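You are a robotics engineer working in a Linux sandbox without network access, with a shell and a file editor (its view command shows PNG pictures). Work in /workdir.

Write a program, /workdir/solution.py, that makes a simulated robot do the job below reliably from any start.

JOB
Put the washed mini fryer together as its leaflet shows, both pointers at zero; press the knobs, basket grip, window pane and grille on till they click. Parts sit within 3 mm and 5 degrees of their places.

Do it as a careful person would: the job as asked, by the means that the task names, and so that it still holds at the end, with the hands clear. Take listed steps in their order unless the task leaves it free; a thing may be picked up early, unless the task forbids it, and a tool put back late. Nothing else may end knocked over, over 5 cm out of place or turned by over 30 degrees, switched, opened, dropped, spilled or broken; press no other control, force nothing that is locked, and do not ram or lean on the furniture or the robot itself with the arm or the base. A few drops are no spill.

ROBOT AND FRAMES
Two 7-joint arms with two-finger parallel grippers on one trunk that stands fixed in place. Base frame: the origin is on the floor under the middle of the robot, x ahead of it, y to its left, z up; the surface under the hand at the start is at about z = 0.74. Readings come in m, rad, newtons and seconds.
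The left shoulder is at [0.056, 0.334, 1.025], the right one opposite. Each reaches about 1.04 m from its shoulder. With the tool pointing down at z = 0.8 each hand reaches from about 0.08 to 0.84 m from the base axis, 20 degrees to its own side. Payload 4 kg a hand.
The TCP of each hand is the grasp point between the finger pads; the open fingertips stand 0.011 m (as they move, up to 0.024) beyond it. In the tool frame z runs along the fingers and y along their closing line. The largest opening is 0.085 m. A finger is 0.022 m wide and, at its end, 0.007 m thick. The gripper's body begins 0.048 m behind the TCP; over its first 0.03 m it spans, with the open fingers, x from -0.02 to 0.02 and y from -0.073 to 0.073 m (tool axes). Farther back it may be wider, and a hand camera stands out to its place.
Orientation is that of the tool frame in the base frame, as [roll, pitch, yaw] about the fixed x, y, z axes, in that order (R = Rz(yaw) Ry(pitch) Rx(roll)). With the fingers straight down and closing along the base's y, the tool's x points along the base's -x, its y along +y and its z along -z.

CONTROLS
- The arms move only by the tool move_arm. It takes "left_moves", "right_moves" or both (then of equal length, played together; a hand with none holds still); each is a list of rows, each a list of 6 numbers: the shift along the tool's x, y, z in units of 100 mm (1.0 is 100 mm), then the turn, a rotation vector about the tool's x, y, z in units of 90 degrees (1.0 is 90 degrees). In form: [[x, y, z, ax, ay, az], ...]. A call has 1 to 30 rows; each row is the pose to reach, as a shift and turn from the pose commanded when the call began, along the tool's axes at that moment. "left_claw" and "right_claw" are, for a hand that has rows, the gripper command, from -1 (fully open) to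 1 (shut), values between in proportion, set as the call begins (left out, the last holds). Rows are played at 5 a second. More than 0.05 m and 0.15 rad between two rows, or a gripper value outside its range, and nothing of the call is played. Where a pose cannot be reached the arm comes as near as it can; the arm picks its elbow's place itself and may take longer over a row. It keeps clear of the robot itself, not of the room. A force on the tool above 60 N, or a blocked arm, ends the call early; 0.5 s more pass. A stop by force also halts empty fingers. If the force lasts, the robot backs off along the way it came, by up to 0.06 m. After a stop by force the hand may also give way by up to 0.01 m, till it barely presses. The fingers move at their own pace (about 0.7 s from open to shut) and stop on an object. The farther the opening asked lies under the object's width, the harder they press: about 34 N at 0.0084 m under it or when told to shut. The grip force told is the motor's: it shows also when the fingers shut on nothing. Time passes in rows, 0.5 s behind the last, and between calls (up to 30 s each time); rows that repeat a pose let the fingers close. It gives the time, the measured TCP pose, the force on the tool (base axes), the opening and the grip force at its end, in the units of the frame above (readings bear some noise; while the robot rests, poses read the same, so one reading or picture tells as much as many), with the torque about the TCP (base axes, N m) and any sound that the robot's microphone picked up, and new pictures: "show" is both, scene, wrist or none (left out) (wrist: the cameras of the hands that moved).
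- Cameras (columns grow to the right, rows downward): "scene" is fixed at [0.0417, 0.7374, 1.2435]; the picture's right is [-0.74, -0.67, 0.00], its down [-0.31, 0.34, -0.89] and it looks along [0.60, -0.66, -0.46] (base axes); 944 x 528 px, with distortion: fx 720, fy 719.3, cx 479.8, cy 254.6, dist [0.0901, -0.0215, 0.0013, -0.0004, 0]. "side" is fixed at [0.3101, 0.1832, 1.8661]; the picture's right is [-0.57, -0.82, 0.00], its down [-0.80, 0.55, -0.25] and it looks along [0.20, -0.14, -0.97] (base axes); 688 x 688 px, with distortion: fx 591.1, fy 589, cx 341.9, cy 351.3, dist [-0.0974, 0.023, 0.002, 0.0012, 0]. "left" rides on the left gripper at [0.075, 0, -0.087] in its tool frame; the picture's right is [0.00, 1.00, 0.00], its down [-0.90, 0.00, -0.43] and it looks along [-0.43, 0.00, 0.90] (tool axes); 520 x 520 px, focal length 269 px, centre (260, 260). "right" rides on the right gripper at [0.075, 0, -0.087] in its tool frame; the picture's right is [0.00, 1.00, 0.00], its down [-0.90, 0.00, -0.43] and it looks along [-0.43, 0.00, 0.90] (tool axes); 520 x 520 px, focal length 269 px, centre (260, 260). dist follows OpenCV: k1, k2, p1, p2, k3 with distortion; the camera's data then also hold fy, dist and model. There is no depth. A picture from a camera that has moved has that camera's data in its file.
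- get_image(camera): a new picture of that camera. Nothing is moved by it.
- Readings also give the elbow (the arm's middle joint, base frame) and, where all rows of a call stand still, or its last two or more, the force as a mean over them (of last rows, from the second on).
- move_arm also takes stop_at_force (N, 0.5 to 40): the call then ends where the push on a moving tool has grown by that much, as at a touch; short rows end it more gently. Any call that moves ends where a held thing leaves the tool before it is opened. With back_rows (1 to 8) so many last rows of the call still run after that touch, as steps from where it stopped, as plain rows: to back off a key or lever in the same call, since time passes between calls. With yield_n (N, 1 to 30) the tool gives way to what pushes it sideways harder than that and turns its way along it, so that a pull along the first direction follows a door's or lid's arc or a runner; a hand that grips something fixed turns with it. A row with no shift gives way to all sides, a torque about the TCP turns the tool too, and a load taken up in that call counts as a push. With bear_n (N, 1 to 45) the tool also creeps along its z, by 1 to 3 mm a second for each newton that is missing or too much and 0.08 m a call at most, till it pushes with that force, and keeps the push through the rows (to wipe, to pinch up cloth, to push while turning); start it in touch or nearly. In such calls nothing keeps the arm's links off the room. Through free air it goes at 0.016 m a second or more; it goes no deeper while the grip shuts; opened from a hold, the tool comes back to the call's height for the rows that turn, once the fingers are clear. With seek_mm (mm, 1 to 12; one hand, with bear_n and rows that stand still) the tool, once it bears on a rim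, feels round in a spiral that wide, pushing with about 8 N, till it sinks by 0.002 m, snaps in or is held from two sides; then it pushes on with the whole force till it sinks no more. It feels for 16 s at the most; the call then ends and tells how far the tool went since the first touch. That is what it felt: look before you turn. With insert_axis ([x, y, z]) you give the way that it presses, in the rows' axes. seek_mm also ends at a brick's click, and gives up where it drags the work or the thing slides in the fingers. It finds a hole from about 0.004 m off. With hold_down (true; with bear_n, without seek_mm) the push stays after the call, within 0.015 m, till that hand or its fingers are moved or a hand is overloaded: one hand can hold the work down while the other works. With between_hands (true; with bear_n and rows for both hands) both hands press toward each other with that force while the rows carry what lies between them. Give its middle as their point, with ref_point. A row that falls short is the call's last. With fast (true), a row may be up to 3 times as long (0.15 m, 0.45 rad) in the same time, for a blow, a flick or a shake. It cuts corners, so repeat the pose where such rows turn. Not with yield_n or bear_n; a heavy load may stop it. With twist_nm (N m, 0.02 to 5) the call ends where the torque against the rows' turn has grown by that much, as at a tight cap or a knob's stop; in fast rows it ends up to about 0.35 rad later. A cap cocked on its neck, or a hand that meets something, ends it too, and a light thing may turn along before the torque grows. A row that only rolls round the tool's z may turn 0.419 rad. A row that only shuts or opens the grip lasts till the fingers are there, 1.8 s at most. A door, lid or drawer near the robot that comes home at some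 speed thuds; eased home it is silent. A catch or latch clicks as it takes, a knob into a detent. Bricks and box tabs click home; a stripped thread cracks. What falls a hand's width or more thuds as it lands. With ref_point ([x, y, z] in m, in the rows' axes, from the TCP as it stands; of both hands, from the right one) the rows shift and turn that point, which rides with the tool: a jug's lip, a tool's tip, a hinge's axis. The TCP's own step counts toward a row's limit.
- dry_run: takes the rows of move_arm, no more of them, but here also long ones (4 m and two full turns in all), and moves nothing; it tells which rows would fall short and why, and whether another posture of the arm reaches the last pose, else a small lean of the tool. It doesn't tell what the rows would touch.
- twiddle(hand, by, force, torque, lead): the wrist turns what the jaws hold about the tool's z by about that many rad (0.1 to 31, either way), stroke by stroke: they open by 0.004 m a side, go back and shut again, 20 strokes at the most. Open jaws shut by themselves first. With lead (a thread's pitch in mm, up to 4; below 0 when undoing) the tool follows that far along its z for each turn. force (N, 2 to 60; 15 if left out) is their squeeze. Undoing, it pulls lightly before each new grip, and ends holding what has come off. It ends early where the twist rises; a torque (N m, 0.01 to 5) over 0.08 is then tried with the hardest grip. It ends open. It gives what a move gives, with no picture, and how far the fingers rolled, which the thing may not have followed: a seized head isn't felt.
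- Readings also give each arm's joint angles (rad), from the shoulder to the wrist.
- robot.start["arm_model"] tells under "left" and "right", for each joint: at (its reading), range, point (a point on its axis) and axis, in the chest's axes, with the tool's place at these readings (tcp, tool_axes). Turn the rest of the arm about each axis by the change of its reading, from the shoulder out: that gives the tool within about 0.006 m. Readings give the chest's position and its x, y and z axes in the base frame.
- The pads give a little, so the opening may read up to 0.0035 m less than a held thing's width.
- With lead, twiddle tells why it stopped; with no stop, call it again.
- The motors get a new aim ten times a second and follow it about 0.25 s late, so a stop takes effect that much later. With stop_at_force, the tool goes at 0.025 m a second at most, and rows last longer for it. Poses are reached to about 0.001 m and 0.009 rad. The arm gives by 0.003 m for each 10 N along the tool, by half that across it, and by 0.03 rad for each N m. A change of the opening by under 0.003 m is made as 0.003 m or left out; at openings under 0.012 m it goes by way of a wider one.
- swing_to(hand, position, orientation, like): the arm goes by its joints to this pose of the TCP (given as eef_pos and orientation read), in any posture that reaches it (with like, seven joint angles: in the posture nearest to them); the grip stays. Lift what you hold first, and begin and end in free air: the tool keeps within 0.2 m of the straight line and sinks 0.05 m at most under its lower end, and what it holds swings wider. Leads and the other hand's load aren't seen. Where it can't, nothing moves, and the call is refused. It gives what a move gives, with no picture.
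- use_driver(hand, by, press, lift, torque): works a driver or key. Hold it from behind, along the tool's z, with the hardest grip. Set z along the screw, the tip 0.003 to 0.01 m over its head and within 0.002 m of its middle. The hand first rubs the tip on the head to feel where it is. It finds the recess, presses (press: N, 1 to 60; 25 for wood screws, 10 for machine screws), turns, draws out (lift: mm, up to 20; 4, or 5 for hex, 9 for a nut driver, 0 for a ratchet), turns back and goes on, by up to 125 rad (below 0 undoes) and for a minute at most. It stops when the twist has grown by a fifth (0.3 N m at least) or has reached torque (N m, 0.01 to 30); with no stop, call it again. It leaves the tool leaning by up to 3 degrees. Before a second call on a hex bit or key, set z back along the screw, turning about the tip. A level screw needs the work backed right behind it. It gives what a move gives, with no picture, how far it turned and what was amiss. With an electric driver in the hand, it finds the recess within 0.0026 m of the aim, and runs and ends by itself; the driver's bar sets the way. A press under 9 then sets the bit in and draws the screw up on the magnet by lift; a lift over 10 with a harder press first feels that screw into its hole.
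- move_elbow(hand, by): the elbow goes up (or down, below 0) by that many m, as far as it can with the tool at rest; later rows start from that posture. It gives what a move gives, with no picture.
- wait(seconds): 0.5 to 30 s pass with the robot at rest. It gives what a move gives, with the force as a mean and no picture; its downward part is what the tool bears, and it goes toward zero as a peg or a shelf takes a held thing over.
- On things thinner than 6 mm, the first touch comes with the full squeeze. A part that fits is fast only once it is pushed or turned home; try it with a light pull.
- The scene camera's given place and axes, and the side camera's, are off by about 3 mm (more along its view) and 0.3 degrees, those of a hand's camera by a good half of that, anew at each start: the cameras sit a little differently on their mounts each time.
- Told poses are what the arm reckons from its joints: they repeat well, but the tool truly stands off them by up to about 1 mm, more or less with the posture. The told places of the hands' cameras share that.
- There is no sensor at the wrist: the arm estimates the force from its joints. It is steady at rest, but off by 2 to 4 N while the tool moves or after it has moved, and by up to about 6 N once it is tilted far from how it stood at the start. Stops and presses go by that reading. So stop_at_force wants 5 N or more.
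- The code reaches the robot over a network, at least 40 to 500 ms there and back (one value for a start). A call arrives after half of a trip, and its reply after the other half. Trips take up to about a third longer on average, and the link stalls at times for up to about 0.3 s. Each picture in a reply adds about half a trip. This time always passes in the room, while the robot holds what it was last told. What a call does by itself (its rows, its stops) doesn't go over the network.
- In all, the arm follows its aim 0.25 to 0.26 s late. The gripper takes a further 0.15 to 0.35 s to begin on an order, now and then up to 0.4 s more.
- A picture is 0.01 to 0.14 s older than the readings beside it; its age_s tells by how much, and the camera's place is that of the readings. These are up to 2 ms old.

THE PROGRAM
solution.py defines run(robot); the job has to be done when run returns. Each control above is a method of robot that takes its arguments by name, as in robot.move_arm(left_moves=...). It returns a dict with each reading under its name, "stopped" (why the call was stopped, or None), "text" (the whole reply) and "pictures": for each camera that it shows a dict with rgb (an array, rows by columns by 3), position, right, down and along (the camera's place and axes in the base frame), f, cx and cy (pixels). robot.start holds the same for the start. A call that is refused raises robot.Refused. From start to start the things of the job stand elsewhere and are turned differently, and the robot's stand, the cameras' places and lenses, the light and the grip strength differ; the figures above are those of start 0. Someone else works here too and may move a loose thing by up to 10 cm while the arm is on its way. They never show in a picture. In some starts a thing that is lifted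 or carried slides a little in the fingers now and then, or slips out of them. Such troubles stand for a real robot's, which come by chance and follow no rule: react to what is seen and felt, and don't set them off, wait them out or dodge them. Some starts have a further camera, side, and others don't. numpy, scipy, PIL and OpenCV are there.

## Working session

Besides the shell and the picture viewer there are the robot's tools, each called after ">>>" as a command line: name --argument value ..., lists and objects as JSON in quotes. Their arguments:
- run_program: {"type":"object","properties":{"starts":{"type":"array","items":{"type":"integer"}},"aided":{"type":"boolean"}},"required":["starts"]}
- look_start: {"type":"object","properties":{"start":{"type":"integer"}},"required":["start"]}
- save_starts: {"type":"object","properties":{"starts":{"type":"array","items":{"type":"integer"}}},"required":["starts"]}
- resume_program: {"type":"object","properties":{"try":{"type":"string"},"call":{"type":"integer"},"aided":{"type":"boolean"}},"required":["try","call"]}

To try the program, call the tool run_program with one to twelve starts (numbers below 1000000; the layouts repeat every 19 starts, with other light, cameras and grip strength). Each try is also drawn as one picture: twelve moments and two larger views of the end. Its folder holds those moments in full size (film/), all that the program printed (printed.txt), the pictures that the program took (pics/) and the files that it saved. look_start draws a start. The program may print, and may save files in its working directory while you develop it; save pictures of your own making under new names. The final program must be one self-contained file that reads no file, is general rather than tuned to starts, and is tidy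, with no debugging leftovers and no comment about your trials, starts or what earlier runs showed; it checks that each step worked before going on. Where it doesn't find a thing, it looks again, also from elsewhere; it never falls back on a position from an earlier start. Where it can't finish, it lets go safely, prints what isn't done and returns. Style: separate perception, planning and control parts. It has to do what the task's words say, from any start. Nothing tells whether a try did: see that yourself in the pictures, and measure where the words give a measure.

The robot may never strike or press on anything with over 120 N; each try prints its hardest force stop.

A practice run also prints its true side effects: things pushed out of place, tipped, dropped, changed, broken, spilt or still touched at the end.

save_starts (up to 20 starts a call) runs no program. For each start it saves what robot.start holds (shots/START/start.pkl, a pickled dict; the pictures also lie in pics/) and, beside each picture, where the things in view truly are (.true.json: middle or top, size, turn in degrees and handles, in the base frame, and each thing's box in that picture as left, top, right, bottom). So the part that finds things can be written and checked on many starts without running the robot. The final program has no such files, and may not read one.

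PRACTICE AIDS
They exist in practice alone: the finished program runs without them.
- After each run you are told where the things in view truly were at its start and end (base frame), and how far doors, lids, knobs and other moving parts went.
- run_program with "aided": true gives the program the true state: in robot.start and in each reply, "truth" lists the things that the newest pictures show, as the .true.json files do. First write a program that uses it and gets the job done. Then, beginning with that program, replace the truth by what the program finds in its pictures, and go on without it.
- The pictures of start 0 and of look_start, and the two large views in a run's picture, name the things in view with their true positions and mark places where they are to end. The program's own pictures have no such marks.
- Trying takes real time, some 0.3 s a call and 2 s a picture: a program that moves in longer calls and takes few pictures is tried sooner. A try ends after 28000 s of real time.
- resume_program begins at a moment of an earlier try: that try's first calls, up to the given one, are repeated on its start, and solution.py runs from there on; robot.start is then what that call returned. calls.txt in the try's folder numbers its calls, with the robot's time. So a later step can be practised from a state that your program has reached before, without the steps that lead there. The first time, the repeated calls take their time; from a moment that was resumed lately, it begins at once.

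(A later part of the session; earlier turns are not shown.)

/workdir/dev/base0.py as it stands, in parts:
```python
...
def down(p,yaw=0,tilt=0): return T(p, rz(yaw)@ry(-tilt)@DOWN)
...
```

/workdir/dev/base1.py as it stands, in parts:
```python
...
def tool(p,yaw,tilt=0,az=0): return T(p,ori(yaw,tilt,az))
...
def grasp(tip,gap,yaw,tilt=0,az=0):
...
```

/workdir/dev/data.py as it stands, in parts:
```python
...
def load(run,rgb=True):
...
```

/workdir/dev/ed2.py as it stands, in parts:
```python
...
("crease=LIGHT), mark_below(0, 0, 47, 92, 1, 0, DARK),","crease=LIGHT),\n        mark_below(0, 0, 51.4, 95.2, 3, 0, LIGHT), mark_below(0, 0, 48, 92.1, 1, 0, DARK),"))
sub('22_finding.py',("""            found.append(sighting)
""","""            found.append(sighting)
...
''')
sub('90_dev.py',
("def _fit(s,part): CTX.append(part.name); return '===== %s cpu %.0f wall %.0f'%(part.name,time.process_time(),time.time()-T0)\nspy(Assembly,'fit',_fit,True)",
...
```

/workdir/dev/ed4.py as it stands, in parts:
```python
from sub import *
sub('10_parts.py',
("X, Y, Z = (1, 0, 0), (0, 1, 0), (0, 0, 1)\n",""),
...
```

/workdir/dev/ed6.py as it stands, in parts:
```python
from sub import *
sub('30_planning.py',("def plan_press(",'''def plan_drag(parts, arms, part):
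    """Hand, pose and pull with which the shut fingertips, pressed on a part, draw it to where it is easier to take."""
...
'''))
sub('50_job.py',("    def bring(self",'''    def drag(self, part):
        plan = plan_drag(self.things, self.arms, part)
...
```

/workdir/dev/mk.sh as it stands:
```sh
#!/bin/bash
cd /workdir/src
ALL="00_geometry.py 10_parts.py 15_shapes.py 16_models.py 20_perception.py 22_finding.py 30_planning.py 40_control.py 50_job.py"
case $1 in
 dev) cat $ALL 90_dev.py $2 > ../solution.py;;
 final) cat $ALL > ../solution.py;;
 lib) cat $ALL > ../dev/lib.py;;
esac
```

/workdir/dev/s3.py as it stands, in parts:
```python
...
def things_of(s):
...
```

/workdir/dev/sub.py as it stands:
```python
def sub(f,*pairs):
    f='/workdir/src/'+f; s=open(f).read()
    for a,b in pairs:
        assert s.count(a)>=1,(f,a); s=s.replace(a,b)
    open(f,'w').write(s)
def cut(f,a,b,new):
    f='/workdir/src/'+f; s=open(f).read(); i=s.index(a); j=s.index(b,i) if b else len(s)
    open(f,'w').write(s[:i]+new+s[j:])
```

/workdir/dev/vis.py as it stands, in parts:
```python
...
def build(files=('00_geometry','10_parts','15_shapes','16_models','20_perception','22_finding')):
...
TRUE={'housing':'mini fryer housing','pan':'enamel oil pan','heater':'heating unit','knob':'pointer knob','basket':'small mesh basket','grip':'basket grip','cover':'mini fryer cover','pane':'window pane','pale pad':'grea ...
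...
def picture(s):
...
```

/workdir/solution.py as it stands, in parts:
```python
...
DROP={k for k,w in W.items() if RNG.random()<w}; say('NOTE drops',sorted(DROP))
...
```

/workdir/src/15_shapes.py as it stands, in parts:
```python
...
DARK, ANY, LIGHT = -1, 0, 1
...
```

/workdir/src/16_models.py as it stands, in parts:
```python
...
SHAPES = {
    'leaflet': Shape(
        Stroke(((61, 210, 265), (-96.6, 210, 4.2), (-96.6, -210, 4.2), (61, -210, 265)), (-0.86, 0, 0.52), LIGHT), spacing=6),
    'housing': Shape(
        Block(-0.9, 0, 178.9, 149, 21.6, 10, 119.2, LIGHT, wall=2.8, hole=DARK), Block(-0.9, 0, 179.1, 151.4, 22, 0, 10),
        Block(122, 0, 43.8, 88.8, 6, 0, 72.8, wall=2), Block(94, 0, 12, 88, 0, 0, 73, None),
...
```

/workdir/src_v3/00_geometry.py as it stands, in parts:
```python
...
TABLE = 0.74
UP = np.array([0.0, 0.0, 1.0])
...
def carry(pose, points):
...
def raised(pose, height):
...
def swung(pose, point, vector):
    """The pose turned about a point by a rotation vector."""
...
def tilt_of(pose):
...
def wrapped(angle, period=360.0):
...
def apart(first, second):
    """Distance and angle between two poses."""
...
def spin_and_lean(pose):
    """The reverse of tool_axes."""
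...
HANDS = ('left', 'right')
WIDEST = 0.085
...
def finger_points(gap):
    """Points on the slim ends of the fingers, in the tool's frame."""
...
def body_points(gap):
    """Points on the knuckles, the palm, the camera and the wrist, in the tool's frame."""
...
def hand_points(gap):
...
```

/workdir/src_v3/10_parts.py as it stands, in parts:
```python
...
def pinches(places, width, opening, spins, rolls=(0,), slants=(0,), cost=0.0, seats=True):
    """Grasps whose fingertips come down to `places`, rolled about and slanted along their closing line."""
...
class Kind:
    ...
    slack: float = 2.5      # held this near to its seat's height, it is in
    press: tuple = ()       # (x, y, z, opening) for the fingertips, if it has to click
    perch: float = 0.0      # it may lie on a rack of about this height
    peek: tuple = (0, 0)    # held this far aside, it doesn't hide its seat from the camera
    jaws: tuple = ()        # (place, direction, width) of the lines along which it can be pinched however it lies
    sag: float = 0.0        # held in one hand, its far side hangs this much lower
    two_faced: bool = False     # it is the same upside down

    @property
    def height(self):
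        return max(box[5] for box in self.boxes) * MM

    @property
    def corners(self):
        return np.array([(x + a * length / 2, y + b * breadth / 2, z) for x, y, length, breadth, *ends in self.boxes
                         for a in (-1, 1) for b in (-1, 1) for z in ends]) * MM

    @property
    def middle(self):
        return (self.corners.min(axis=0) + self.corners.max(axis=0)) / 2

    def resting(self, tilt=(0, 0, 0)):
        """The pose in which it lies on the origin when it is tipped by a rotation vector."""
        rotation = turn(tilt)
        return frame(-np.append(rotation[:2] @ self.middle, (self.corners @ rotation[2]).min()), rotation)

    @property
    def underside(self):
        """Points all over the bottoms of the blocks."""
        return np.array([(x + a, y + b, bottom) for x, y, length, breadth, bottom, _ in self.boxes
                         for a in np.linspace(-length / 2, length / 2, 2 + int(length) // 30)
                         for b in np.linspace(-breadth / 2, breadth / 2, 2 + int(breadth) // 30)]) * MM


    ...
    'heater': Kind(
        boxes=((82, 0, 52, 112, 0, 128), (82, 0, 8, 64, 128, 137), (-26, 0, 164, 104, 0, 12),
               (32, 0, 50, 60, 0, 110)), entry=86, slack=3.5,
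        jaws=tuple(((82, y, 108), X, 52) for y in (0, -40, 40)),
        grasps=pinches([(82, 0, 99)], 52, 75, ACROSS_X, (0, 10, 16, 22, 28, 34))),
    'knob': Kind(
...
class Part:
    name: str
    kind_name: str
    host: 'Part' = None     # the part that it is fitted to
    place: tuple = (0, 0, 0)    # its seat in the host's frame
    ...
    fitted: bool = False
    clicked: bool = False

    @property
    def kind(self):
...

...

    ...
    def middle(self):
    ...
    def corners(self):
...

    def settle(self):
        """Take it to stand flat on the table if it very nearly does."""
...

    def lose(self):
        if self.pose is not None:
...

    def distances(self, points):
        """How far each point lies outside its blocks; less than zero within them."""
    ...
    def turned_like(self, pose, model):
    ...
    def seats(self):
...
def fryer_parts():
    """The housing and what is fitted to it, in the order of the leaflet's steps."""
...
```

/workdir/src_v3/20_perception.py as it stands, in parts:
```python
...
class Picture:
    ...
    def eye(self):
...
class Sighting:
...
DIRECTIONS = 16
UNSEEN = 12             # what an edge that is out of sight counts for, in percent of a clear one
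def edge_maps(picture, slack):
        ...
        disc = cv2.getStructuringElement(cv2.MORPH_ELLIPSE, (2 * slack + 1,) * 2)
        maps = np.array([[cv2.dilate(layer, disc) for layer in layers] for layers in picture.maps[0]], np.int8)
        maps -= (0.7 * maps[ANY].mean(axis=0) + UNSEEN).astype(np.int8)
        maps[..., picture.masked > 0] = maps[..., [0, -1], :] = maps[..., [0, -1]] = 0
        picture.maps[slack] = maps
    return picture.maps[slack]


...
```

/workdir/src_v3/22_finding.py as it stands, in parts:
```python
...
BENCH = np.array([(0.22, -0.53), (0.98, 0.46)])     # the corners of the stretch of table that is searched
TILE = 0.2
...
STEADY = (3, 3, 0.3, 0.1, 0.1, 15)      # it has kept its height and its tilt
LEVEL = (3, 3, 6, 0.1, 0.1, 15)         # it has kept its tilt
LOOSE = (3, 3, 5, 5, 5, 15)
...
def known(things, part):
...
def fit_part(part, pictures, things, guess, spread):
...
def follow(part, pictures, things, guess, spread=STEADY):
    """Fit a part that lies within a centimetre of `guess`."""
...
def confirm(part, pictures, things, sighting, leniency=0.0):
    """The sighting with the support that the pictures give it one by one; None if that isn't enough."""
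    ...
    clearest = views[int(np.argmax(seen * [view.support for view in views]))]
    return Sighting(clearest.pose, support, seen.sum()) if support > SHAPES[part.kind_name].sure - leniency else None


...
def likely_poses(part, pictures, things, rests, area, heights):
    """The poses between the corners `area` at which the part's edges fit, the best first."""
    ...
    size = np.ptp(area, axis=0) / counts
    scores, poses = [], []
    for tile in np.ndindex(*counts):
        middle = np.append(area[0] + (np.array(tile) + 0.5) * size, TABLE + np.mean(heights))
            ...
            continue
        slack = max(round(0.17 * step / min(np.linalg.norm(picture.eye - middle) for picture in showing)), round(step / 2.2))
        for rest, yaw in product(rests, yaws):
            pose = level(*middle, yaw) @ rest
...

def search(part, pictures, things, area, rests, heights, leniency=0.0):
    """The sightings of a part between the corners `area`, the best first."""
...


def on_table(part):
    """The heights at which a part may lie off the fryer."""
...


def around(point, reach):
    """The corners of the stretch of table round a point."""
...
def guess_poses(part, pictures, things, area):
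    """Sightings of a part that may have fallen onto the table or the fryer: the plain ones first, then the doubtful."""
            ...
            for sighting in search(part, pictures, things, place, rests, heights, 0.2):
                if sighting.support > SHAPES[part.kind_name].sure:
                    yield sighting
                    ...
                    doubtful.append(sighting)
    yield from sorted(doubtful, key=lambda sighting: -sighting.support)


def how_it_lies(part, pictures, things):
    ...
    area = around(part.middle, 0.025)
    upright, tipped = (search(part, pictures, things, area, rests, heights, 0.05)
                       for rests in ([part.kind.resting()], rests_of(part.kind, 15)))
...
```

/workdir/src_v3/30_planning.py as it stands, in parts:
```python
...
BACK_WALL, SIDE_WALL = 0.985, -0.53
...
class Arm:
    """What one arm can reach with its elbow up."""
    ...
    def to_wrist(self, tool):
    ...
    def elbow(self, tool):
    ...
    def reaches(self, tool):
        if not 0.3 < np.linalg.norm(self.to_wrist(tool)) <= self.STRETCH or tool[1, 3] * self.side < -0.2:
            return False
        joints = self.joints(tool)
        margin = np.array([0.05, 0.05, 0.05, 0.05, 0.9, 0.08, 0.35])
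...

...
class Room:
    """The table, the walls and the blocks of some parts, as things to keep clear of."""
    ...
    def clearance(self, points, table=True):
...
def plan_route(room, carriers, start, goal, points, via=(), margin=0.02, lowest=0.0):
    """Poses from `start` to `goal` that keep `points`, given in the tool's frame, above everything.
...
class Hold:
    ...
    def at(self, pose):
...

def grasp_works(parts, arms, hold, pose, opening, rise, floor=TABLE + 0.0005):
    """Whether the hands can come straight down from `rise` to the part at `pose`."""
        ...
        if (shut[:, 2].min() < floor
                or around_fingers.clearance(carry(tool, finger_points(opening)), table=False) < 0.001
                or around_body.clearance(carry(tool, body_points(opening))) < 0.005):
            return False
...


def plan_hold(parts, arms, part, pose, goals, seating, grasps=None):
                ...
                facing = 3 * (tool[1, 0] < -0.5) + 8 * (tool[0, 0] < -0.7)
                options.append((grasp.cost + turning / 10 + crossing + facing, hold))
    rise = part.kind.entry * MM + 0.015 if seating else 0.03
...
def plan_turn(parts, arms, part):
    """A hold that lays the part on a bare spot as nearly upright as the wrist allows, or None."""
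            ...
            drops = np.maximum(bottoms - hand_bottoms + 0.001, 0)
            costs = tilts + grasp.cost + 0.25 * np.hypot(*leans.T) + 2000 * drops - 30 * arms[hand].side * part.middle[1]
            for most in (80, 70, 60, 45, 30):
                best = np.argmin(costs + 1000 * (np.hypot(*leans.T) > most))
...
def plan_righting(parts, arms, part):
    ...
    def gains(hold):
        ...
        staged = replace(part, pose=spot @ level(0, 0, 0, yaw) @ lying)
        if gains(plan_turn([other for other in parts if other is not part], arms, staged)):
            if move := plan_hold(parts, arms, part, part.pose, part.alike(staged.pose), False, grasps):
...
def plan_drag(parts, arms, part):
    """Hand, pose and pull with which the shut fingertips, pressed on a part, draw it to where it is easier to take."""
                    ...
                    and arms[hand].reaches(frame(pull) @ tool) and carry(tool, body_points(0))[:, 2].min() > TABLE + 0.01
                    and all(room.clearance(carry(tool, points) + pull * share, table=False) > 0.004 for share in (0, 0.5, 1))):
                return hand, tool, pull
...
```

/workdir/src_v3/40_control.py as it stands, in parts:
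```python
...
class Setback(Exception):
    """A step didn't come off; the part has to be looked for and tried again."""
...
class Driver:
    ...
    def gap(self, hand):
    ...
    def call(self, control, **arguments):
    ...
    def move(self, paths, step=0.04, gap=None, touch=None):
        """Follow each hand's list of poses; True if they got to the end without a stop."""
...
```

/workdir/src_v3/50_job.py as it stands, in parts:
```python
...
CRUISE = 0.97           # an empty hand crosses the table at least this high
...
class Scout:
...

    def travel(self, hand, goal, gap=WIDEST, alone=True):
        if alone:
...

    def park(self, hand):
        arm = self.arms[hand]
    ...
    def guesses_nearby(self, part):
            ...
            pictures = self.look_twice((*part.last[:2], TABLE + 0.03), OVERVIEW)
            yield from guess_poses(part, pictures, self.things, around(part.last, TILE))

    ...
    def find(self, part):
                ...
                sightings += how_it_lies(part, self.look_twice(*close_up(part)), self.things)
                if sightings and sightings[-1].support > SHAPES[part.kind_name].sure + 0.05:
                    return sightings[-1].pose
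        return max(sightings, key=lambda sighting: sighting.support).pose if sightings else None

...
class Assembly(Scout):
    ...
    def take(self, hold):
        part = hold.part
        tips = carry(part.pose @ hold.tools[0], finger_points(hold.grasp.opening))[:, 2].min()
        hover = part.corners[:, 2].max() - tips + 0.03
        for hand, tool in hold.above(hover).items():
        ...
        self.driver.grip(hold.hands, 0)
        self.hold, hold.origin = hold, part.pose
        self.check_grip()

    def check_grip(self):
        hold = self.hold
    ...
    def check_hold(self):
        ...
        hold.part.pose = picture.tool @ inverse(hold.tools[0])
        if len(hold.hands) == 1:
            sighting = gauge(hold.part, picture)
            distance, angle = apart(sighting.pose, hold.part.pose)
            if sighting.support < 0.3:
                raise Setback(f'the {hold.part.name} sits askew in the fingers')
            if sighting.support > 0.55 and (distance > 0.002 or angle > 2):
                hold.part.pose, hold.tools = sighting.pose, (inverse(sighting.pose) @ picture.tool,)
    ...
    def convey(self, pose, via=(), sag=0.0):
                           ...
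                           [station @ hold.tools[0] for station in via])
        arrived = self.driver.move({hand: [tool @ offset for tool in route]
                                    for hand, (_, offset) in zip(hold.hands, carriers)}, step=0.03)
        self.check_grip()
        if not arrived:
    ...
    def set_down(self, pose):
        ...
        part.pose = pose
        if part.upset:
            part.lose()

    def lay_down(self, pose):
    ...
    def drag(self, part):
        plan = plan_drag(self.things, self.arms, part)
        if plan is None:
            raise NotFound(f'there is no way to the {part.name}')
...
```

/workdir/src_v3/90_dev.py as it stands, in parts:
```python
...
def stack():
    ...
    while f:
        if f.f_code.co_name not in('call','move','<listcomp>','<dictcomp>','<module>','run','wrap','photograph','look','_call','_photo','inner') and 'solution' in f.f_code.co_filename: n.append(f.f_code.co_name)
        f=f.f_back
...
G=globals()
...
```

View /workdir/v/m.png

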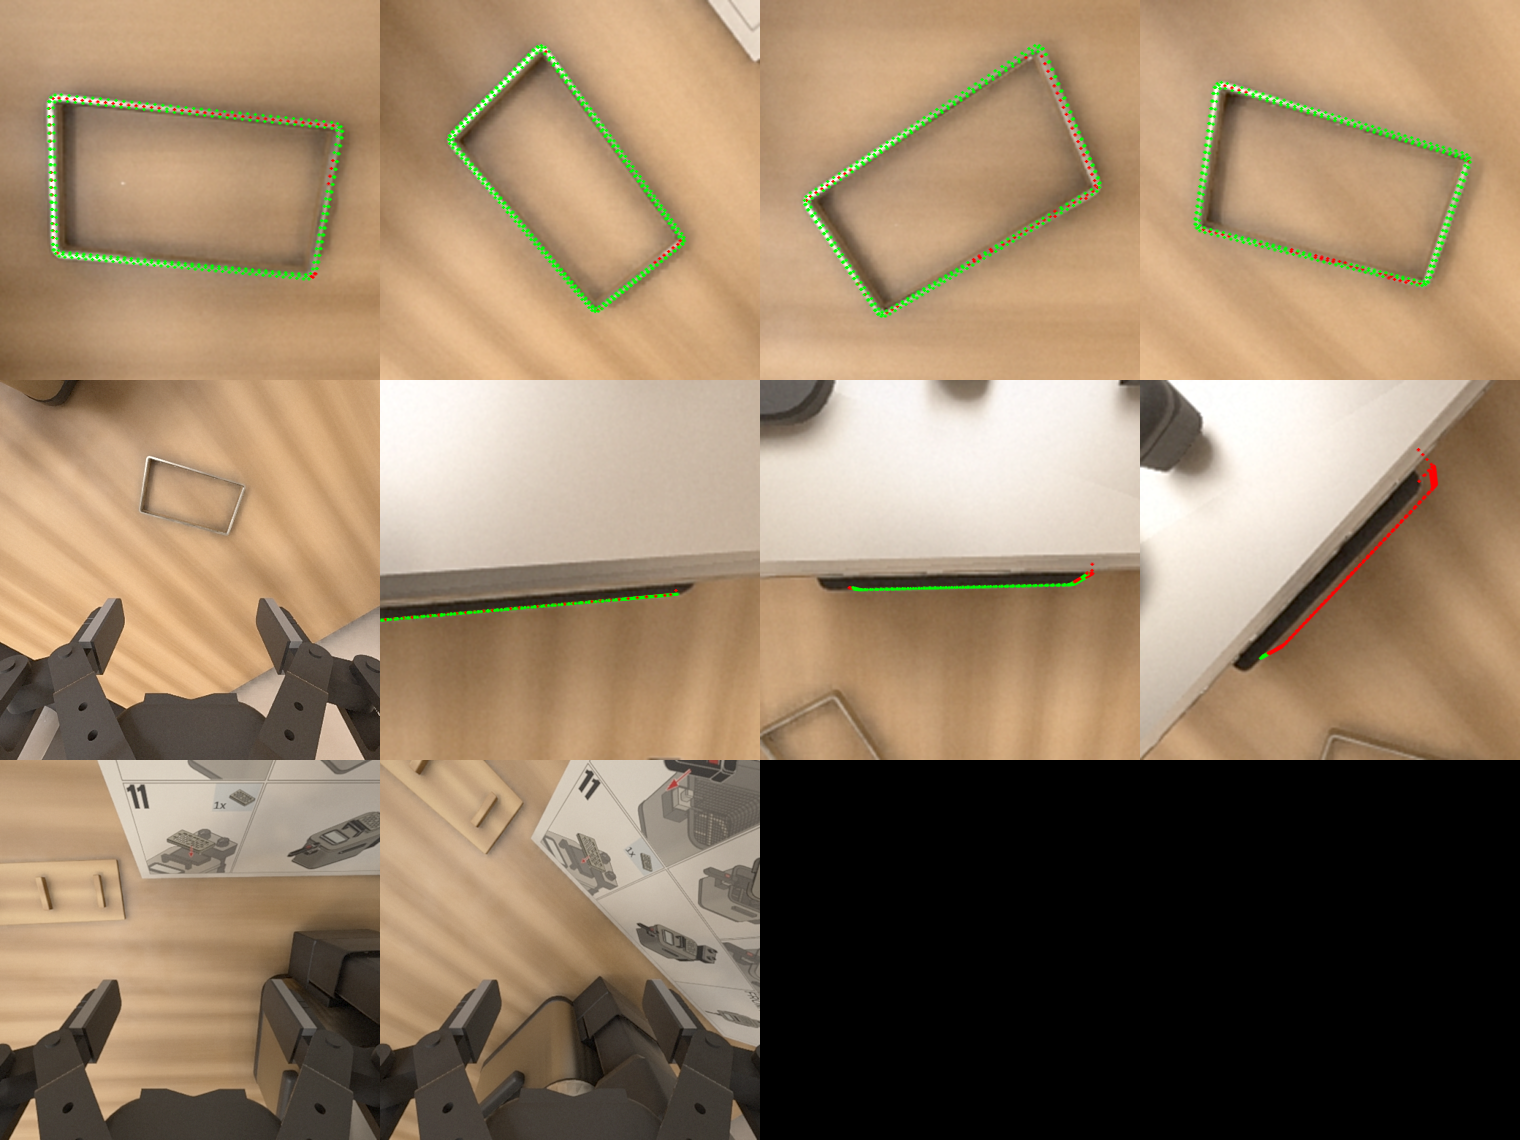

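```bash
cd /workdir/dev; python - <<'E'
from sub import *
cut('10_parts.py',"        boxes=((82, 0, 52, 112, 0, 128)","        grasps=pinches([(82, 0, 99)]",'''        boxes=((81.5, 0, 52, 112, 89, 128), (82, 0, 8, 64, 128, 137), (79, 0, 36, 80, 0, 89), (-53, 0, 110, 106, 0, 9),
               (16, 0, 28, 70, 0, 7), (40, 0, 32, 28, 0, 93)), entry=86, slack=3.5,
        jaws=(*(((81, y, 108), X, 52) for y in (0, -40, 40)), *(((79, y, 14), X, 35.5) for y in (0, -25, 25))),
''')
sub('10_parts.py',("    clicked: bool = False\n","    clicked: bool = False\n    shunned: tuple = ()     # the tool's poses at which taking it has failed\n"))
cut('10_parts.py',"    def settle(self):","    def lose(self):",'''    @property
    def steady(self):
        """Whether it lies on the table on one of its broad sides."""
        sides = 90 if self.kind.height > 0.015 else 180
        return abs(wrapped(tilt_of(self.pose), sides)) < 7 and self.corners[:, 2].min() < TABLE + 0.004

    def settle(self):
        """Take it to lie flat on the table, the right way up or upside down, if it very nearly does."""
        top = self.pose[:3, 2]
        if abs(wrapped(tilt_of(self.pose), 180)) < (4 if self.upset else 2) and self.corners[:, 2].min() < TABLE + 0.0025:
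            self.pose = swung(self.pose, self.middle, np.degrees(np.cross(top, UP * np.sign(top[2]))))
            self.pose = raised(self.pose, TABLE - self.corners[:, 2].min())

    def aversion(self, tool):
        """What it costs to try a grasp that is like some that have failed."""
        return 40 * sum(np.all(np.less(apart(tool, other), (0.008, 12))) for other in self.shunned)

''')
# finding
sub('22_finding.py',("    return Sighting(clearest.pose, support, seen.sum())","    return Sighting(clearest.pose, support, seen.max())"))
cut('22_finding.py','def search(','def on_table','''def merit(part, sighting):
    """How far a sighting is beyond doubt; lying flat on the table speaks for it."""
    return sighting.support - SHAPES[part.kind_name].sure + 0.06 * replace(part, pose=sighting.pose).steady


def is_possible(part, things, sighting):
    """Whether enough of the part shows, and it isn't sunk into the table or into a thing beside it."""
    lying = replace(part, pose=sighting.pose)
    points = carry(sighting.pose, SHAPES[part.kind_name].points[::5])
    if sighting.seen < (0.55 if lying.upset else 0.4) or points[:, 2].min() < TABLE - 0.008:
        return False
    return lying.on_fryer or not lying.upset or all(thing.distances(points).min() > -0.014 for thing in known(things, part))


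def search(part, pictures, things, area, rests, heights, leniency=0.0):
    """The sightings of a part between the corners `area`, the best first."""
    spread = LOOSE if len(rests) > 1 else LEVEL if len(heights) > 1 else STEADY
    found = []
    for pose in islice(likely_poses(part, pictures, things, rests, area, heights), 16):
        sighting = follow(part, pictures, things, pose, spread)
        for _ in range(2 if len(rests) > 1 else 0):
            sighting = fit_part(part, pictures, things, sighting.pose, spread)
        sighting = confirm(part, pictures, things, sighting, leniency) if sighting.support > 0.3 else None
        if sighting and is_possible(part, things, sighting):
            found.append(sighting)
            if len(rests) == 1 and merit(part, sighting) > 0.2:
                break
    return sorted(found, key=lambda sighting: -merit(part, sighting))


''')
sub('22_finding.py',("                if sighting.support > SHAPES[part.kind_name].sure:","                if merit(part, sighting) > 0:"),
("sorted(doubtful, key=lambda sighting: -sighting.support)","sorted(doubtful, key=lambda sighting: -merit(part, sighting))"),
("upright, tipped = (search(part, pictures, things, area, rests, heights, 0.05)","upright, tipped = (search(part, pictures, things, area, rests, heights, 0.1)"))
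E
cat > u10.py <<'E'
from s3 import *
for run,ns,name,last in (('020_start48',None,'heating unit',0),('020_start51',None,'heating unit',0),('020_start55',None,'heating unit',0),('020_start49',None,'basket grip',0),('020_start54',(511,513),'grille',0),('020_start54',(630,700),'grille',0)):
    if sys.argv[1:] and run[-2:] not in sys.argv[1:]: continue
    S=[s for s in load(run) if s['part']==name and 'guesses_nearby' in s['why'] and (ns is None or ns[0]<=s['n']<=ns[1])][:2]
    pics=[picture(s) for s in S]; T=things_of(S[0]); p=[t for t in T if t.name==name][0]; p.pose=None
    q=pics[0]; ray=q.camera[:3,:3]@(0,-.37,1); at=q.eye+ray*(TABLE+.03-q.eye[2])/ray[2]; t0=time.time()
    print(run,[s['n'] for s in S],at.round(2),[(t['centre'],t['tilt']) for s in S for t in s['truth'] if t['name']==TRUE[p.kind_name]][:1])
    seen=[]
    for g in guess_poses(p,pics,T,around(at,.25)):
        m=carry(g.pose,p.kind.middle)
        if all(np.linalg.norm(m-x)>.025 for x in seen):
            seen.append(m); print('   %.0fs %.2f m%.2f s%.2f'%(time.time()-t0,g.support,merit(p,g),g.seen),m.round(3),round(tilt_of(g.pose)))
        if len(seen)>=4: break
E
(python u10.py 48 51 > /tmp/a.txt 2>&1 &); python u10.py 55 49 54; sleep 20; cat /tmp/a.txt
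```

```text
Still running in the background as job /tmp/bash_jobs.1000/4f682d576e62 (pid 26283).
```

```bash
cd /workdir/dev; python - <<'E'
from sub import *
sub('30_planning.py',
("        if not 0.3 < np.linalg.norm(self.to_wrist(tool)) <= self.STRETCH or tool[1, 3] * self.side < -0.2:\n            return False\n",
 "        if (not 0.3 < np.linalg.norm(self.to_wrist(tool)) <= self.STRETCH or tool[1, 3] * self.side < -0.2\n                or self.elbow(tool)[1] < SIDE_WALL + 0.125):\n            return False\n"),
('''def grasp_works(''','''def coming_down(points):
    """The points together with those that they pass on their way down."""
    return np.vstack([points + UP * height for height in (0, 0.025, 0.05, 0.08, 0.11)])


def grasp_works('''),
("around_fingers.clearance(carry(tool, finger_points(opening)), table=False) < 0.001","around_fingers.clearance(coming_down(carry(tool, finger_points(opening))), table=False) < 0.001"),
("around_body.clearance(carry(tool, body_points(opening))) < 0.005","around_body.clearance(coming_down(carry(tool, body_points(opening)))) < 0.005"),
("options.append((grasp.cost + turning / 10 + crossing + facing, hold))","options.append((grasp.cost + turning / 10 + crossing + facing + part.aversion(tool), hold))"),
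("            costs = tilts + grasp.cost + 0.25 * np.hypot(*leans.T) + 2000 * drops - 30 * arms[hand].side * part.middle[1]\n",
 "            costs = (tilts + grasp.cost + 0.25 * np.hypot(*leans.T) + 2000 * drops - 30 * arms[hand].side * part.middle[1]\n                     + part.aversion(part.pose @ grasp.tools[0]))\n"),
("        if gains(plan_turn([other for other in parts if other is not part], arms, staged)):",
 "        distance, angle = apart(part.turned_like(staged.pose, part.pose), part.pose)\n        if (distance > 0.03 or angle > 20) and gains(plan_turn([other for other in parts if other is not part], arms, staged)):"),
("                    and all(room.clearance(carry(tool, points) + pull * share, table=False) > 0.004 for share in (0, 0.5, 1))):",
 "                    and all(room.clearance(coming_down(carry(tool, points) + pull * share), table=False) > 0.004\n                            for share in (0, 0.5, 1))):"),
)
E
cat /tmp/a.txt; cat /tmp/bash_jobs.1000/4f682d576e62/stdout
```

```text
020_start48 [113, 115] [ 0.63 -0.06  0.77] [([0.839, -0.064, 0.836], 157)]
   322s 0.41 m-0.19 s0.61 [ 0.436 -0.331  0.869] 56
020_start51 [61, 63] [ 0.63 -0.2   0.77] [([0.615, -0.146, 0.805], 79)]
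   219s 0.40 m-0.20 s1.00 [ 0.611 -0.156  0.823] 99
020_start55 [60, 62] [ 0.64 -0.17  0.77] [([0.738, -0.415, 0.757], 146)]
   300s 0.45 m-0.09 s0.68 [ 0.767 -0.407  0.853] 88
020_start49 [202, 204] [0.52 0.12 0.77] [([0.548, 0.129, 0.752], 90)]
   15s 0.94 m0.20 s1.00 [0.546 0.129 0.751] 96
   131s 0.72 m-0.02 s1.00 [0.543 0.168 0.789] 89
   131s 0.75 m-0.05 s1.00 [0.547 0.126 0.787] 91
   132s 0.64 m-0.16 s1.00 [ 0.583 -0.079  0.895] 127
020_start54 [511, 513] [ 0.54 -0.26  0.77] [([0.539, -0.261, 0.746], 180)]
   7s 0.76 m0.01 s1.00 [ 0.54  -0.26   0.751] 172
   81s 0.68 m-0.07 s1.00 [ 0.371 -0.52   0.763] 125
   81s 0.66 m-0.09 s1.00 [ 0.342 -0.523  0.761] 57
   81s 0.61 m-0.14 s1.00 [ 0.602 -0.138  0.866] 89
020_start54 [640, 642] [ 0.54 -0.26  0.77] [([0.539, -0.26, 0.746], 180)]
   7s 0.76 m0.01 s1.00 [ 0.54 -0.26  0.75] 172
   68s 0.67 m-0.08 s1.00 [ 0.326 -0.506  0.785] 55
   68s 0.66 m-0.09 s1.00 [ 0.4   -0.523  0.758] 123
   68s 0.65 m-0.10 s1.00 [ 0.37  -0.523  0.76 ] 57
```

```bash
cd /workdir/dev; python - <<'E'
from sub import *
cut('50_job.py',"    def travel(self","    def park(self",'''    def go_along(self, hand, route, **options):
        """Follow a route; beside the wall, the elbow is brought back up as the hand's spin swings it out."""
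        arm = self.arms[hand]
        legs = [[]]
        for tool in route:
            if legs[-1] and arm.elbow(tool)[1] < SIDE_WALL + 0.25 and apart(legs[-1][0], tool)[1] > 22:
                legs.append([])
            legs[-1].append(tool)
        for leg in legs:
            if not self.driver.move({hand: leg}, **options):
                return False
            if self.driver.elbow(hand)[1] < min(SIDE_WALL + 0.15, arm.elbow(leg[-1])[1] - 0.025):
                self.driver.call('move_elbow', hand=hand, by=0.05)
        return True

    def travel(self, hand, goal, gap=WIDEST, alone=True):
        """Take an empty hand to a pose; the end of the way into a tight place is gone by feel."""
        if alone:
            self.park(HANDS[hand == 'left'])
        arm, start, room = self.arms[hand], self.driver.aims[hand], Room(self.things)
        far = np.linalg.norm((goal - start)[:2, 3]) > 0.15
        points = hand_points(max(gap, self.driver.gap(hand)))
        route = plan_route(room, [(arm, np.eye(4))], start, goal, points, lowest=CRUISE if far else 0.0)
        tight = room.clearance(carry(goal, points), table=False) < 0.015
        if not (self.go_along(hand, route[:-1] if tight else route, gap=gap)
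                and (not tight or self.driver.move({hand: [goal]}, step=0.01, touch=15))):
            raise Setback(f'the {hand} arm was stopped on its way')

''')
sub('50_job.py',
("            yield from guess_poses(part, pictures, self.things, around(part.last, TILE))","            yield from guess_poses(part, pictures, self.things, around(part.last, 0.25))"),
("                if sightings and sightings[-1].support > SHAPES[part.kind_name].sure + 0.05:","                if sightings and merit(part, sightings[-1]) > 0.06:"),
("        return max(sightings, key=lambda sighting: sighting.support).pose if sightings else None","        return max(sightings, key=lambda sighting: merit(part, sighting)).pose if sightings else None"),
("        part = hold.part\n        tips = carry(","        part = hold.part\n        part.shunned += (part.pose @ hold.tools[0],)\n        tips = carry("),
("        self.hold, hold.origin = hold, part.pose\n        self.check_grip()\n","        self.hold, hold.origin = hold, part.pose\n        self.check_grip()\n        part.shunned = part.shunned[:-1]\n"),
('''        arrived = self.driver.move({hand: [tool @ offset for tool in route]
                                    for hand, (_, offset) in zip(hold.hands, carriers)}, step=0.03)
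''','''        if len(hold.hands) == 1:
            arrived = self.go_along(hold.hands[0], route, step=0.03)
        else:
            arrived = self.driver.move({hand: [tool @ offset for tool in route]
                                        for hand, (_, offset) in zip(hold.hands, carriers)}, step=0.03)
'''),
("        if part.upset:\n            part.lose()\n","        if part.upset and not part.steady:\n            part.lose()\n"),
("        plan = plan_drag(self.things, self.arms, part)\n        if plan is None:","        racked = part.kind.perch and not part.upset and not part.steady and not part.on_fryer\n        plan = None if racked else plan_drag(self.things, self.arms, part)\n        if plan is None:"),
)
sub('90_dev.py',("'_call','_photo','inner')","'_call','_photo','inner','go_along')"))
E
cat /tmp/bash_jobs.1000/4f682d576e62/rc; cat q6.py | head -50
```

```text
0
from vis import *
rng=np.random.default_rng(0); OUT=[]
PARTS={p.name:p for p in fryer_parts()}
def tp(s,kind,near):
    T=[t for t in s['truth'] if t['name']==TRUE[kind]]
    if not T: return None,None
    t=min(T,key=lambda t:apart(true_pose(t),near)[0]); return true_pose(t),t['tilt']
def rec(tag,s,kind,c,T,extra=0):
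    d=(c.pose-T)[:3,3]*1e3; OUT.append((tag,kind,s['run'][-2:],s['n'],c.support,c.seen,*d,wrapped(yaw_of(c.pose)-yaw_of(T),KINDS[kind].period),tilt_of(c.pose),extra))
for run in RUNS[int(sys.argv[1])::2]:
    for s in load(run)[7:]:
        name=s['part'] or 'housing'; kind=PARTS[name].kind_name
        things=[Part(n,PARTS[n].kind_name if n in PARTS else 'leaflet',pose=P) for n,(P,f) in s['poses'].items()]
        part=next(t for t in things if t.name==name)
        for t in things:
            if t is not part and t.pose is not None:
                T,tl=tp(s,t.kind_name,t.pose)
                if T is not None and apart(T,t.pose)[0]<0.01: t.pose=T
        if part.pose is None or 'survey' in s['why']: continue
        pic=picture(s); why=s['why'].split('<')[0]
        if s['hold']:
            guess=pic.tool@inverse(s['hold'][2][s['hold'][1].index(s['hand'])]); T,tl=tp(s,kind,guess)
            if T is None or apart(T,guess)[0]>0.02: continue
            c=gauge(part,[pic],guess,[pic.tool[:3,1]]); rec('held' if why=='insert' else 'gripped',s,kind,c,T,(guess-T)[2,3]*1e3)
            if why=='insert':
                host=next(t for t in things if t.name==PARTS[name].host.name); part.pose=c.pose
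                pic.mask(c.pose,SHAPES[kind].hulls() if kind not in('basket','heater') else KINDS[kind].corners.reshape(-1,8,3)); pic.maps={}
                c=follow(host,[pic],things,host.pose@level(*rng.normal(0,0.001,2),0,rng.normal(0,.4)),(1.5,1.5,.3,.1,.1,.7)); rec('host',s,kind,c,host.pose)
            continue
        T,tl=tp(s,kind,part.pose)
        if T is None or apart(T,part.pose)[0]>0.02 or tl>2: continue
        guess=T@level(*rng.normal(0,0.002,2),0,rng.normal(0,1))
        sh=shade_of(part,T,pic) if 'pad' in kind else 0
        if why=='take': rec('hover',s,kind,follow(part,[pic],things,guess),T)
        elif T[2,3]<TABLE+0.02: rec('table',s,kind,follow(part,[pic],things,guess),T,sh); rec('table-loose',s,kind,follow(part,[pic],things,guess,LEVEL if 'pad' in kind else LOOSE),T)
        else: rec('seated',s,kind,follow(part,[pic],things,guess,LOOSE),T,sh)
pickle.dump(OUT,open('/tmp/q6_%s.pkl'%sys.argv[1],'wb'))
```

```bash
cd /workdir/dev; head -12 s5.py | cut -c1-200; bash mk.sh lib; cat > u11.py <<'E'
from s3 import *
build(('00_geometry','10_parts','15_shapes','16_models','20_perception','22_finding','30_planning'))
import vis; globals().update({k:v for k,v in vars(vis).items() if not k.startswith('__')})
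from s3 import things_of
old={}; exec(''.join(open(f'/workdir/src_v3/{f}.py').read() for f in('00_geometry','10_parts','30_planning')),old)
start=pickle.load(open(sorted(glob.glob('/workdir/shots/*/start.pkl'))[0],'rb'))
A={h:Arm(h,start) for h in HANDS}; AO={h:old['Arm'](h,start) for h in HANDS}
def mk(G,s):
    T=G['fryer_parts']()+[G['Part']('leaflet','leaflet')]
    for t in T: t.pose,t.fitted=s['poses'][t.name]
    return T,[t for t in T if t.name==s['part']][0]
def choice(G,arms,s):
    T,p=mk(G,s); h=G['plan_hold'](T,arms,p,p.pose,p.seats(),True); tag='seat'
    if not h: h=G['plan_regrasp'](T,arms,p); tag='regrasp'
    if not h:
        r=G['plan_rake'](T,arms,p); return 'rake',r and (r[0],np.round(spin_and_lean(r[2])[1]).tolist())
    a=spin_and_lean(p.pose@h.tools[0]); return tag,h.hands,round(a[0]),np.round(a[1]).tolist()
n=0
for run in [os.path.basename(d) for d in sorted(glob.glob('/workdir/runs/01[2469]*')+glob.glob('/workdir/runs/020*5[2347]'))]:
    S=load(run); done=set()
    if len(S[0]['poses'])<13: continue
    for s in S:
        if s['part'] and s['part'] not in done and s['part']!='housing' and s['why'].startswith('look_at<inspect') and s['poses'][s['part']][0] is not None:
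            done.add(s['part']); a,b=choice(old,AO,s),choice(globals(),A,s); n+=1
            if a!=b or b[1] is None: print(run[-2:],s['part'],s['poses'][s['part']][0][:2,3].round(2),a,b)
print(n)
E
cat > u12.py <<'E'
from s3 import *
for run in [os.path.basename(d) for d in sorted(glob.glob('/workdir/runs/01[69]*')+glob.glob('/workdir/runs/020*5[23457]'))]:
    S=[s for s in load(run) if 'survey' in s['why']][:6]; pics=[picture(s) for s in S]; ref=[s for s in load(run) if s['part']=='oil pan']; 
    if not ref: continue
    R=things_of(ref[0]); T=fryer_parts()+[Part('leaflet','leaflet')]; out=''
    for kind in SHAPES:
        for t,r in zip(T,R):
            if t.kind_name==kind:
                if kind in('heater','knob','grip'):
                    f=search(t,pics,T,BENCH,[t.kind.resting()],on_table(t),0.25); t.pose=f[0].pose if f else None
                    out+=' | %s %s d%.1f'%(kind,[round(float(x.support),2) for x in f if x is f[0] or apart(x.pose,f[0].pose)[0]>.02][:3],min(apart(t.pose,q.pose)[0] for q in R if q.kind_name==kind and q.pose is not None)*1e3 if f else -1)
                else: t.pose=r.pose
    print(run[-2:],out,flush=True)
E
(python u12.py > /tmp/a.txt 2>&1 &); python u11.py; sleep 60; cat /tmp/a.txt
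```

```text
import sys,time,pickle; sys.path.insert(0,'/workdir/dev')
from lib import *
import lib
from data import load
start=pickle.load(open('/workdir/shots/0/start.pkl','rb')); arms={h:Arm(h,start) for h in HANDS}
S=load(sys.argv[1]); rng=np.random.default_rng(int(sys.argv[2]))
def state(name):
    s=[s for s in S if s['part']==name][0]; T=fryer_parts()+[Part('leaflet','leaflet')]
    for t in T: t.pose,t.fitted=s['poses'][t.name]
    return T,[t for t in T if t.name==name][0]
CASES={'timer knob':[(180,0,0),(95,0,0)],'basket grip':[(180,0,0),(90,0,0)],'window pane':[(180,0,0),(0,90,0)],'grille':[(180,0,0)],'grease filter pad':[(0,90,0)],
 'basket':[(90,0,0),(0,90,0),(0,168,0)],'heating unit':[(90,0,0),(0,90,0)],'oil pan':[(90,0,0),(20,0,0)],'cover':[(20,0,0)]}
20 temperature knob [0.75 0.09] ('rake', None) ('rake', None)
22 grille [ 0.81 -0.37] ('rake', None) ('rake', None)
54 grille [ 0.91 -0.36] ('rake', ('right', [33.0, 13.0])) ('rake', ('right', [34.0, 8.0]))
107
40  | heater [0.8] d0.3 | grip [0.97] d0.1 | knob [0.96] d0.5 | knob [0.96] d0.7
41  | heater [0.82] d0.5 | grip [0.94] d0.3 | knob [0.9, 0.9, 0.9] d0.2 | knob [0.9] d0.1
42  | heater [0.81] d0.5 | grip [0.94, 0.56] d0.1 | knob [0.92, 0.89, 0.89] d0.1 | knob [0.89] d0.1
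43  | heater [0.78] d0.3 | grip [0.96] d0.1 | knob [0.96] d0.2 | knob [0.95] d2.3
44  | heater [0.8] d0.4 | grip [0.97] d0.1 | knob [0.96, 0.92] d0.1 | knob [0.92] d0.1
45  | heater [0.76] d0.2 | grip [0.94] d0.2 | knob [0.91, 0.87, 0.87] d0.1 | knob [0.87] d0.3
46  | heater [0.8] d0.5 | grip [0.87] d0.1 | knob [0.95] d1.1 | knob [0.96] d1.1
47  | heater [0.79] d0.5 | grip [0.93, 0.61] d0.1 | knob [0.97, 0.91, 0.91] d0.1 | knob [0.91] d0.1
```

```bash
cd /workdir; pkill -f u12.py; bash dev/mk.sh dev; python -c "import ast;ast.parse(open('solution.py').read())"; grep -c "DROP" solution.py; df -h /workdir | tail -1
```

```text
0
/dev/vda        252G  3.5G   78G   5% /
```

>>> run_program --starts '[58,59,60,61,62,63,64,65,66,67]'

```text
start 58: the simulator could not run this start; take another

start 59: the simulator could not run this start; take another

start 60: the simulator could not run this start; take another

start 61: the simulator could not run this start; take another

start 62: the simulator could not run this start; take another

start 63: the simulator could not run this start; take another

start 64: the simulator could not run this start; take another

start 65: the simulator could not run this start; take another

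start 66: the simulator could not run this start; take another

start 67: the simulator could not run this start; take another
```

```bash
cd /workdir; ls -d runs/021* ; for d in runs/021*; do echo $d $(ls $d) $(wc -l < $d/log.txt); tail -2 $d/log.txt | cut -c1-160; done 2>&1 | head -40; free -m; ps aux --sort=-rss | head -5 | cut -c1-150; dmesg 2>/dev/null | tail -5
```

```text
runs/021_start58
runs/021_start59
runs/021_start60
runs/021_start61
runs/021_start62
runs/021_start63
runs/021_start64
runs/021_start65
runs/021_start66
runs/021_start67
runs/021_start58 log.txt pics printed.txt solution.py 31
  SEARCH charcoal filter pad r1 h2 cpu137 0.98(0.7724 0.3575 0.7495 y2.3 t0.0)
  SEARCH grease filter pad r1 h2 cpu140 0.91(0.7768 0.2427 0.7535 y2.5 t0.0)
runs/021_start59 log.txt pics printed.txt solution.py 30
  SEARCH basket grip r1 h1 cpu117 0.95(0.6978 0.3230 0.7399 y-113.4 t0.0)
  SEARCH charcoal filter pad r1 h2 cpu122 0.97(0.8327 0.3652 0.7495 y4.1 t0.0)
runs/021_start60 log.txt pics printed.txt solution.py 30
  SEARCH basket grip r1 h1 cpu118 0.95(0.6643 0.3155 0.7392 y-71.0 t0.0)
  SEARCH charcoal filter pad r1 h2 cpu122 0.98(0.7724 0.3721 0.7509 y3.1 t0.0)
runs/021_start61 log.txt pics printed.txt solution.py 25
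  SEARCH oil pan r1 h1 cpu107 0.78(0.5223 0.1485 0.7396 y176.0 t0.4)
  SEARCH heating unit r1 h1 cpu112 0.78(0.5319 -0.2266 0.7400 y-4.9 t0.2)
runs/021_start62 log.txt pics printed.txt solution.py 24
  SEARCH cover r1 h1 cpu37 0.80(0.5611 -0.3916 0.7402 y4.4 t0.2)
  SEARCH oil pan r1 h1 cpu106 0.78(0.5471 0.1526 0.7396 y177.6 t0.1)
runs/021_start63 log.txt pics printed.txt solution.py 29
  SEARCH grille r1 h1 cpu112 0.92(0.7209 -0.2677 0.7396 y3.3 t0.0)
  SEARCH basket grip r1 h1 cpu115 0.98(0.7150 0.3557 0.7401 y-78.6 t0.0)
runs/021_start64 log.txt pics printed.txt solution.py 28
  SEARCH window pane r1 h1 cpu57 0.96(0.6668 -0.3703 0.7396 y28.6 t0.1)
  SEARCH grille r1 h1 cpu124 0.82(0.8337 -0.4030 0.7399 y-5.7 t0.0)
runs/021_start65 log.txt pics printed.txt solution.py 27
  SEARCH basket r1 h1 cpu54 0.88(0.4814 0.3359 0.7396 y-12.1 t0.2)
  SEARCH window pane r1 h1 cpu56 0.96(0.6634 -0.4233 0.7396 y148.0 t0.0)
runs/021_start66 log.txt pics printed.txt solution.py 28
  SEARCH window pane r1 h1 cpu53 0.99(0.6942 -0.4507 0.7397 y151.5 t0.0)
  SEARCH grille r1 h1 cpu55 0.95(0.7084 -0.3075 0.7398 y-5.8 t0.0)
runs/021_start67 log.txt pics printed.txt solution.py 30
  SEARCH basket grip r1 h1 cpu52 0.94(0.6605 0.3390 0.7394 y-83.9 t0.0)
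  SEARCH charcoal filter pad r1 h2 cpu57 0.98(0.7722 0.3451 0.7518 y2.8 t0.0)
               total        used        free      shared  buff/cache   available
Mem:            3984         339        3703          13         132        3645
Swap:              0           0           0
USER       PID %CPU %MEM    VSZ   RSS TTY      STAT START   TIME COMMAND
root         1  0.5  0.3  67292 14972 ?        S<Ll Dec24   3:03 /process_api --firecracker-init --addr 0.0.0.0:2024 --max-ws-buffer-size 32768 --bloc
agent      776  0.0  0.1   7112  4232 ?        R    00:51   0:00 ps aux --sort=-rss
agent      778  0.0  0.0   7696  3400 ?        S    00:51   0:00 cut -c1-150
```

```bash
cd /workdir/dev; rm -rf ../runs/021*; python - <<'E'
from sub import *
sub('20_perception.py',("        picture.maps[slack] = maps\n","        picture.maps = {0: picture.maps[0], slack: maps}\n"),
("        maps = np.array([[cv2.dilate(layer, disc) for layer in layers] for layers in picture.maps[0]], np.int8)\n        maps -= (0.7 * maps[ANY].mean(axis=0) + UNSEEN).astype(np.int8)\n",
"        maps = np.empty(picture.maps[0].shape, np.int8)\n        for layer in np.ndindex(3, DIRECTIONS):\n            maps[layer] = cv2.dilate(picture.maps[0][layer], disc)\n        maps -= (0.7 * maps[ANY].mean(axis=0, dtype=np.float32) + UNSEEN).astype(np.int8)\n"))
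sub('22_finding.py',("        slack = max(round(0.17 * step / min(np.linalg.norm(picture.eye - middle) for picture in showing)), round(step / 2.2))\n",""),
("    scores, poses = [], []\n","    nearest = min((picture.eye[2] - TABLE - np.mean(heights) for picture in pictures), default=1)\n    slack = round(step * np.clip(0.16 / nearest, 0.45, 0.9))\n    scores, poses = [], []\n"))
E
cat > u13.py <<'E'
from s3 import *
import resource
for run in sys.argv[1:]:
    S=[s for s in load(run) if 'survey' in s['why']][:6]; pics=[picture(s) for s in S]; R=things_of([s for s in load(run) if s['part']=='oil pan'][0]); T=fryer_parts()+[Part('leaflet','leaflet')]; out=''; t0=time.process_time()
    for kind in SHAPES:
        for t in T:
            if t.kind_name==kind:
                f=search(t,pics,T,BENCH,[t.kind.resting()],on_table(t)); t.pose=f[0].pose if f else None
                out+=' %s %.2f/%.0f'%(kind[:4],f[0].support if f else 0,min(apart(t.pose,q.pose)[0] for q in R if q.kind_name==kind and q.pose is not None)*1e3 if f else -1)
    print(run[-2:],out,'cpu %.0f'%(time.process_time()-t0),resource.getrusage(0).ru_maxrss>>10,flush=True)
E
(python u13.py 016_start40 016_start41 016_start42 016_start43 020_start55 020_start57 > /tmp/a.txt 2>&1 &); python u13.py 016_start44 016_start45 016_start46 016_start47 020_start53 020_start54; sleep 5; cat /tmp/a.txt
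```

```text
44  leaf 0.95/0 hous 0.72/0 cove 0.85/0 pan 0.76/0 heat 0.80/0 bask 0.87/0 pane 0.98/0 gril 0.95/0 grip 0.97/0 dark 0.98/0 pale 0.96/0 knob 0.96/0 knob 0.92/0 cpu 54 265
45  leaf 0.90/0 hous 0.70/1 cove 0.80/0 pan 0.75/0 heat 0.76/0 bask 0.00/-1 pane 0.95/0 gril 0.81/0 grip 0.94/0 dark 0.96/0 pale 0.94/1 knob 0.91/0 knob 0.87/0 cpu 66 295
46  leaf 0.97/0 hous 0.77/0 cove 0.90/0 pan 0.00/-1 heat 0.80/1 bask 0.00/-1 pane 0.99/0 gril 0.93/0 grip 0.87/0 dark 0.98/0 pale 0.96/615 knob 0.95/1 knob 0.96/1 cpu 57 313
47  leaf 0.96/0 hous 0.75/0 cove 0.85/0 pan 0.00/-1 heat 0.79/0 bask 0.92/0 pane 0.98/0 gril 0.94/0 grip 0.93/0 dark 0.98/0 pale 0.96/2 knob 0.97/0 knob 0.91/0 cpu 80 318
53  leaf 0.97/0 hous 0.77/0 cove 0.91/0 pan 0.80/0 heat 0.80/1 bask 0.92/0 pane 0.99/0 gril 0.95/0 grip 0.94/0 dark 0.99/0 pale 0.96/5 knob 0.95/0 knob 0.95/0 cpu 52 319
54  leaf 0.94/0 hous 0.75/0 cove 0.88/0 pan 0.73/0 heat 0.81/0 bask 0.81/0 pane 0.98/0 gril 0.84/0 grip 0.94/0 dark 0.98/0 pale 0.95/0 knob 0.90/1 knob 0.87/0 cpu 51 331
40  leaf 0.97/0 hous 0.77/0 cove 0.89/0 pan 0.80/0 heat 0.80/0 bask 0.92/0 pane 0.99/0 gril 0.93/0 grip 0.97/0 dark 0.98/1 pale 0.91/1 knob 0.96/1 knob 0.96/1 cpu 47 265
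41  leaf 0.95/0 hous 0.70/0 cove 0.88/0 pan 0.75/1 heat 0.82/0 bask 0.86/0 pane 0.98/0 gril 0.93/0 grip 0.94/0 dark 0.98/1 pale 0.00/-1 knob 0.90/0 knob 0.90/0 cpu 60 305
42  leaf 0.95/0 hous 0.75/0 cove 0.87/0 pan 0.76/0 heat 0.81/0 bask 0.78/0 pane 0.98/0 gril 0.95/0 grip 0.94/0 dark 0.96/0 pale 0.91/0 knob 0.92/0 knob 0.89/0 cpu 53 308
43  leaf 0.96/0 hous 0.74/0 cove 0.87/0 pan 0.79/0 heat 0.78/0 bask 0.87/0 pane 0.99/0 gril 0.90/0 grip 0.96/0 dark 0.98/1 pale 0.00/-1 knob 0.96/0 knob 0.95/2 cpu 61 308
55  leaf 0.93/0 hous 0.68/0 cove 0.84/0 pan 0.77/0 heat 0.77/0 bask 0.87/0 pane 0.95/0 gril 0.82/0 grip 0.93/0 dark 0.98/0 pale 0.94/0 knob 0.94/1 knob 0.88/0 cpu 74 323
Traceback (most recent call last):
  File "/workdir/dev/u13.py", line 4, in <module>
    S=[s for s in load(run) if 'survey' in s['why']][:6]; pics=[picture(s) for s in S]; R=things_of([s for s in load(run) if s['part']=='oil pan'][0]); T=fryer_parts()+[Part('leaflet','leaflet')]; out=''; t0=time.process_time()
                                                                                                    ~~~~~~~~~~~~~~~~~~~~~~~~~~~~~~~~~~~~~~~~~~~~~~^^^
IndexError: list index out of range
```

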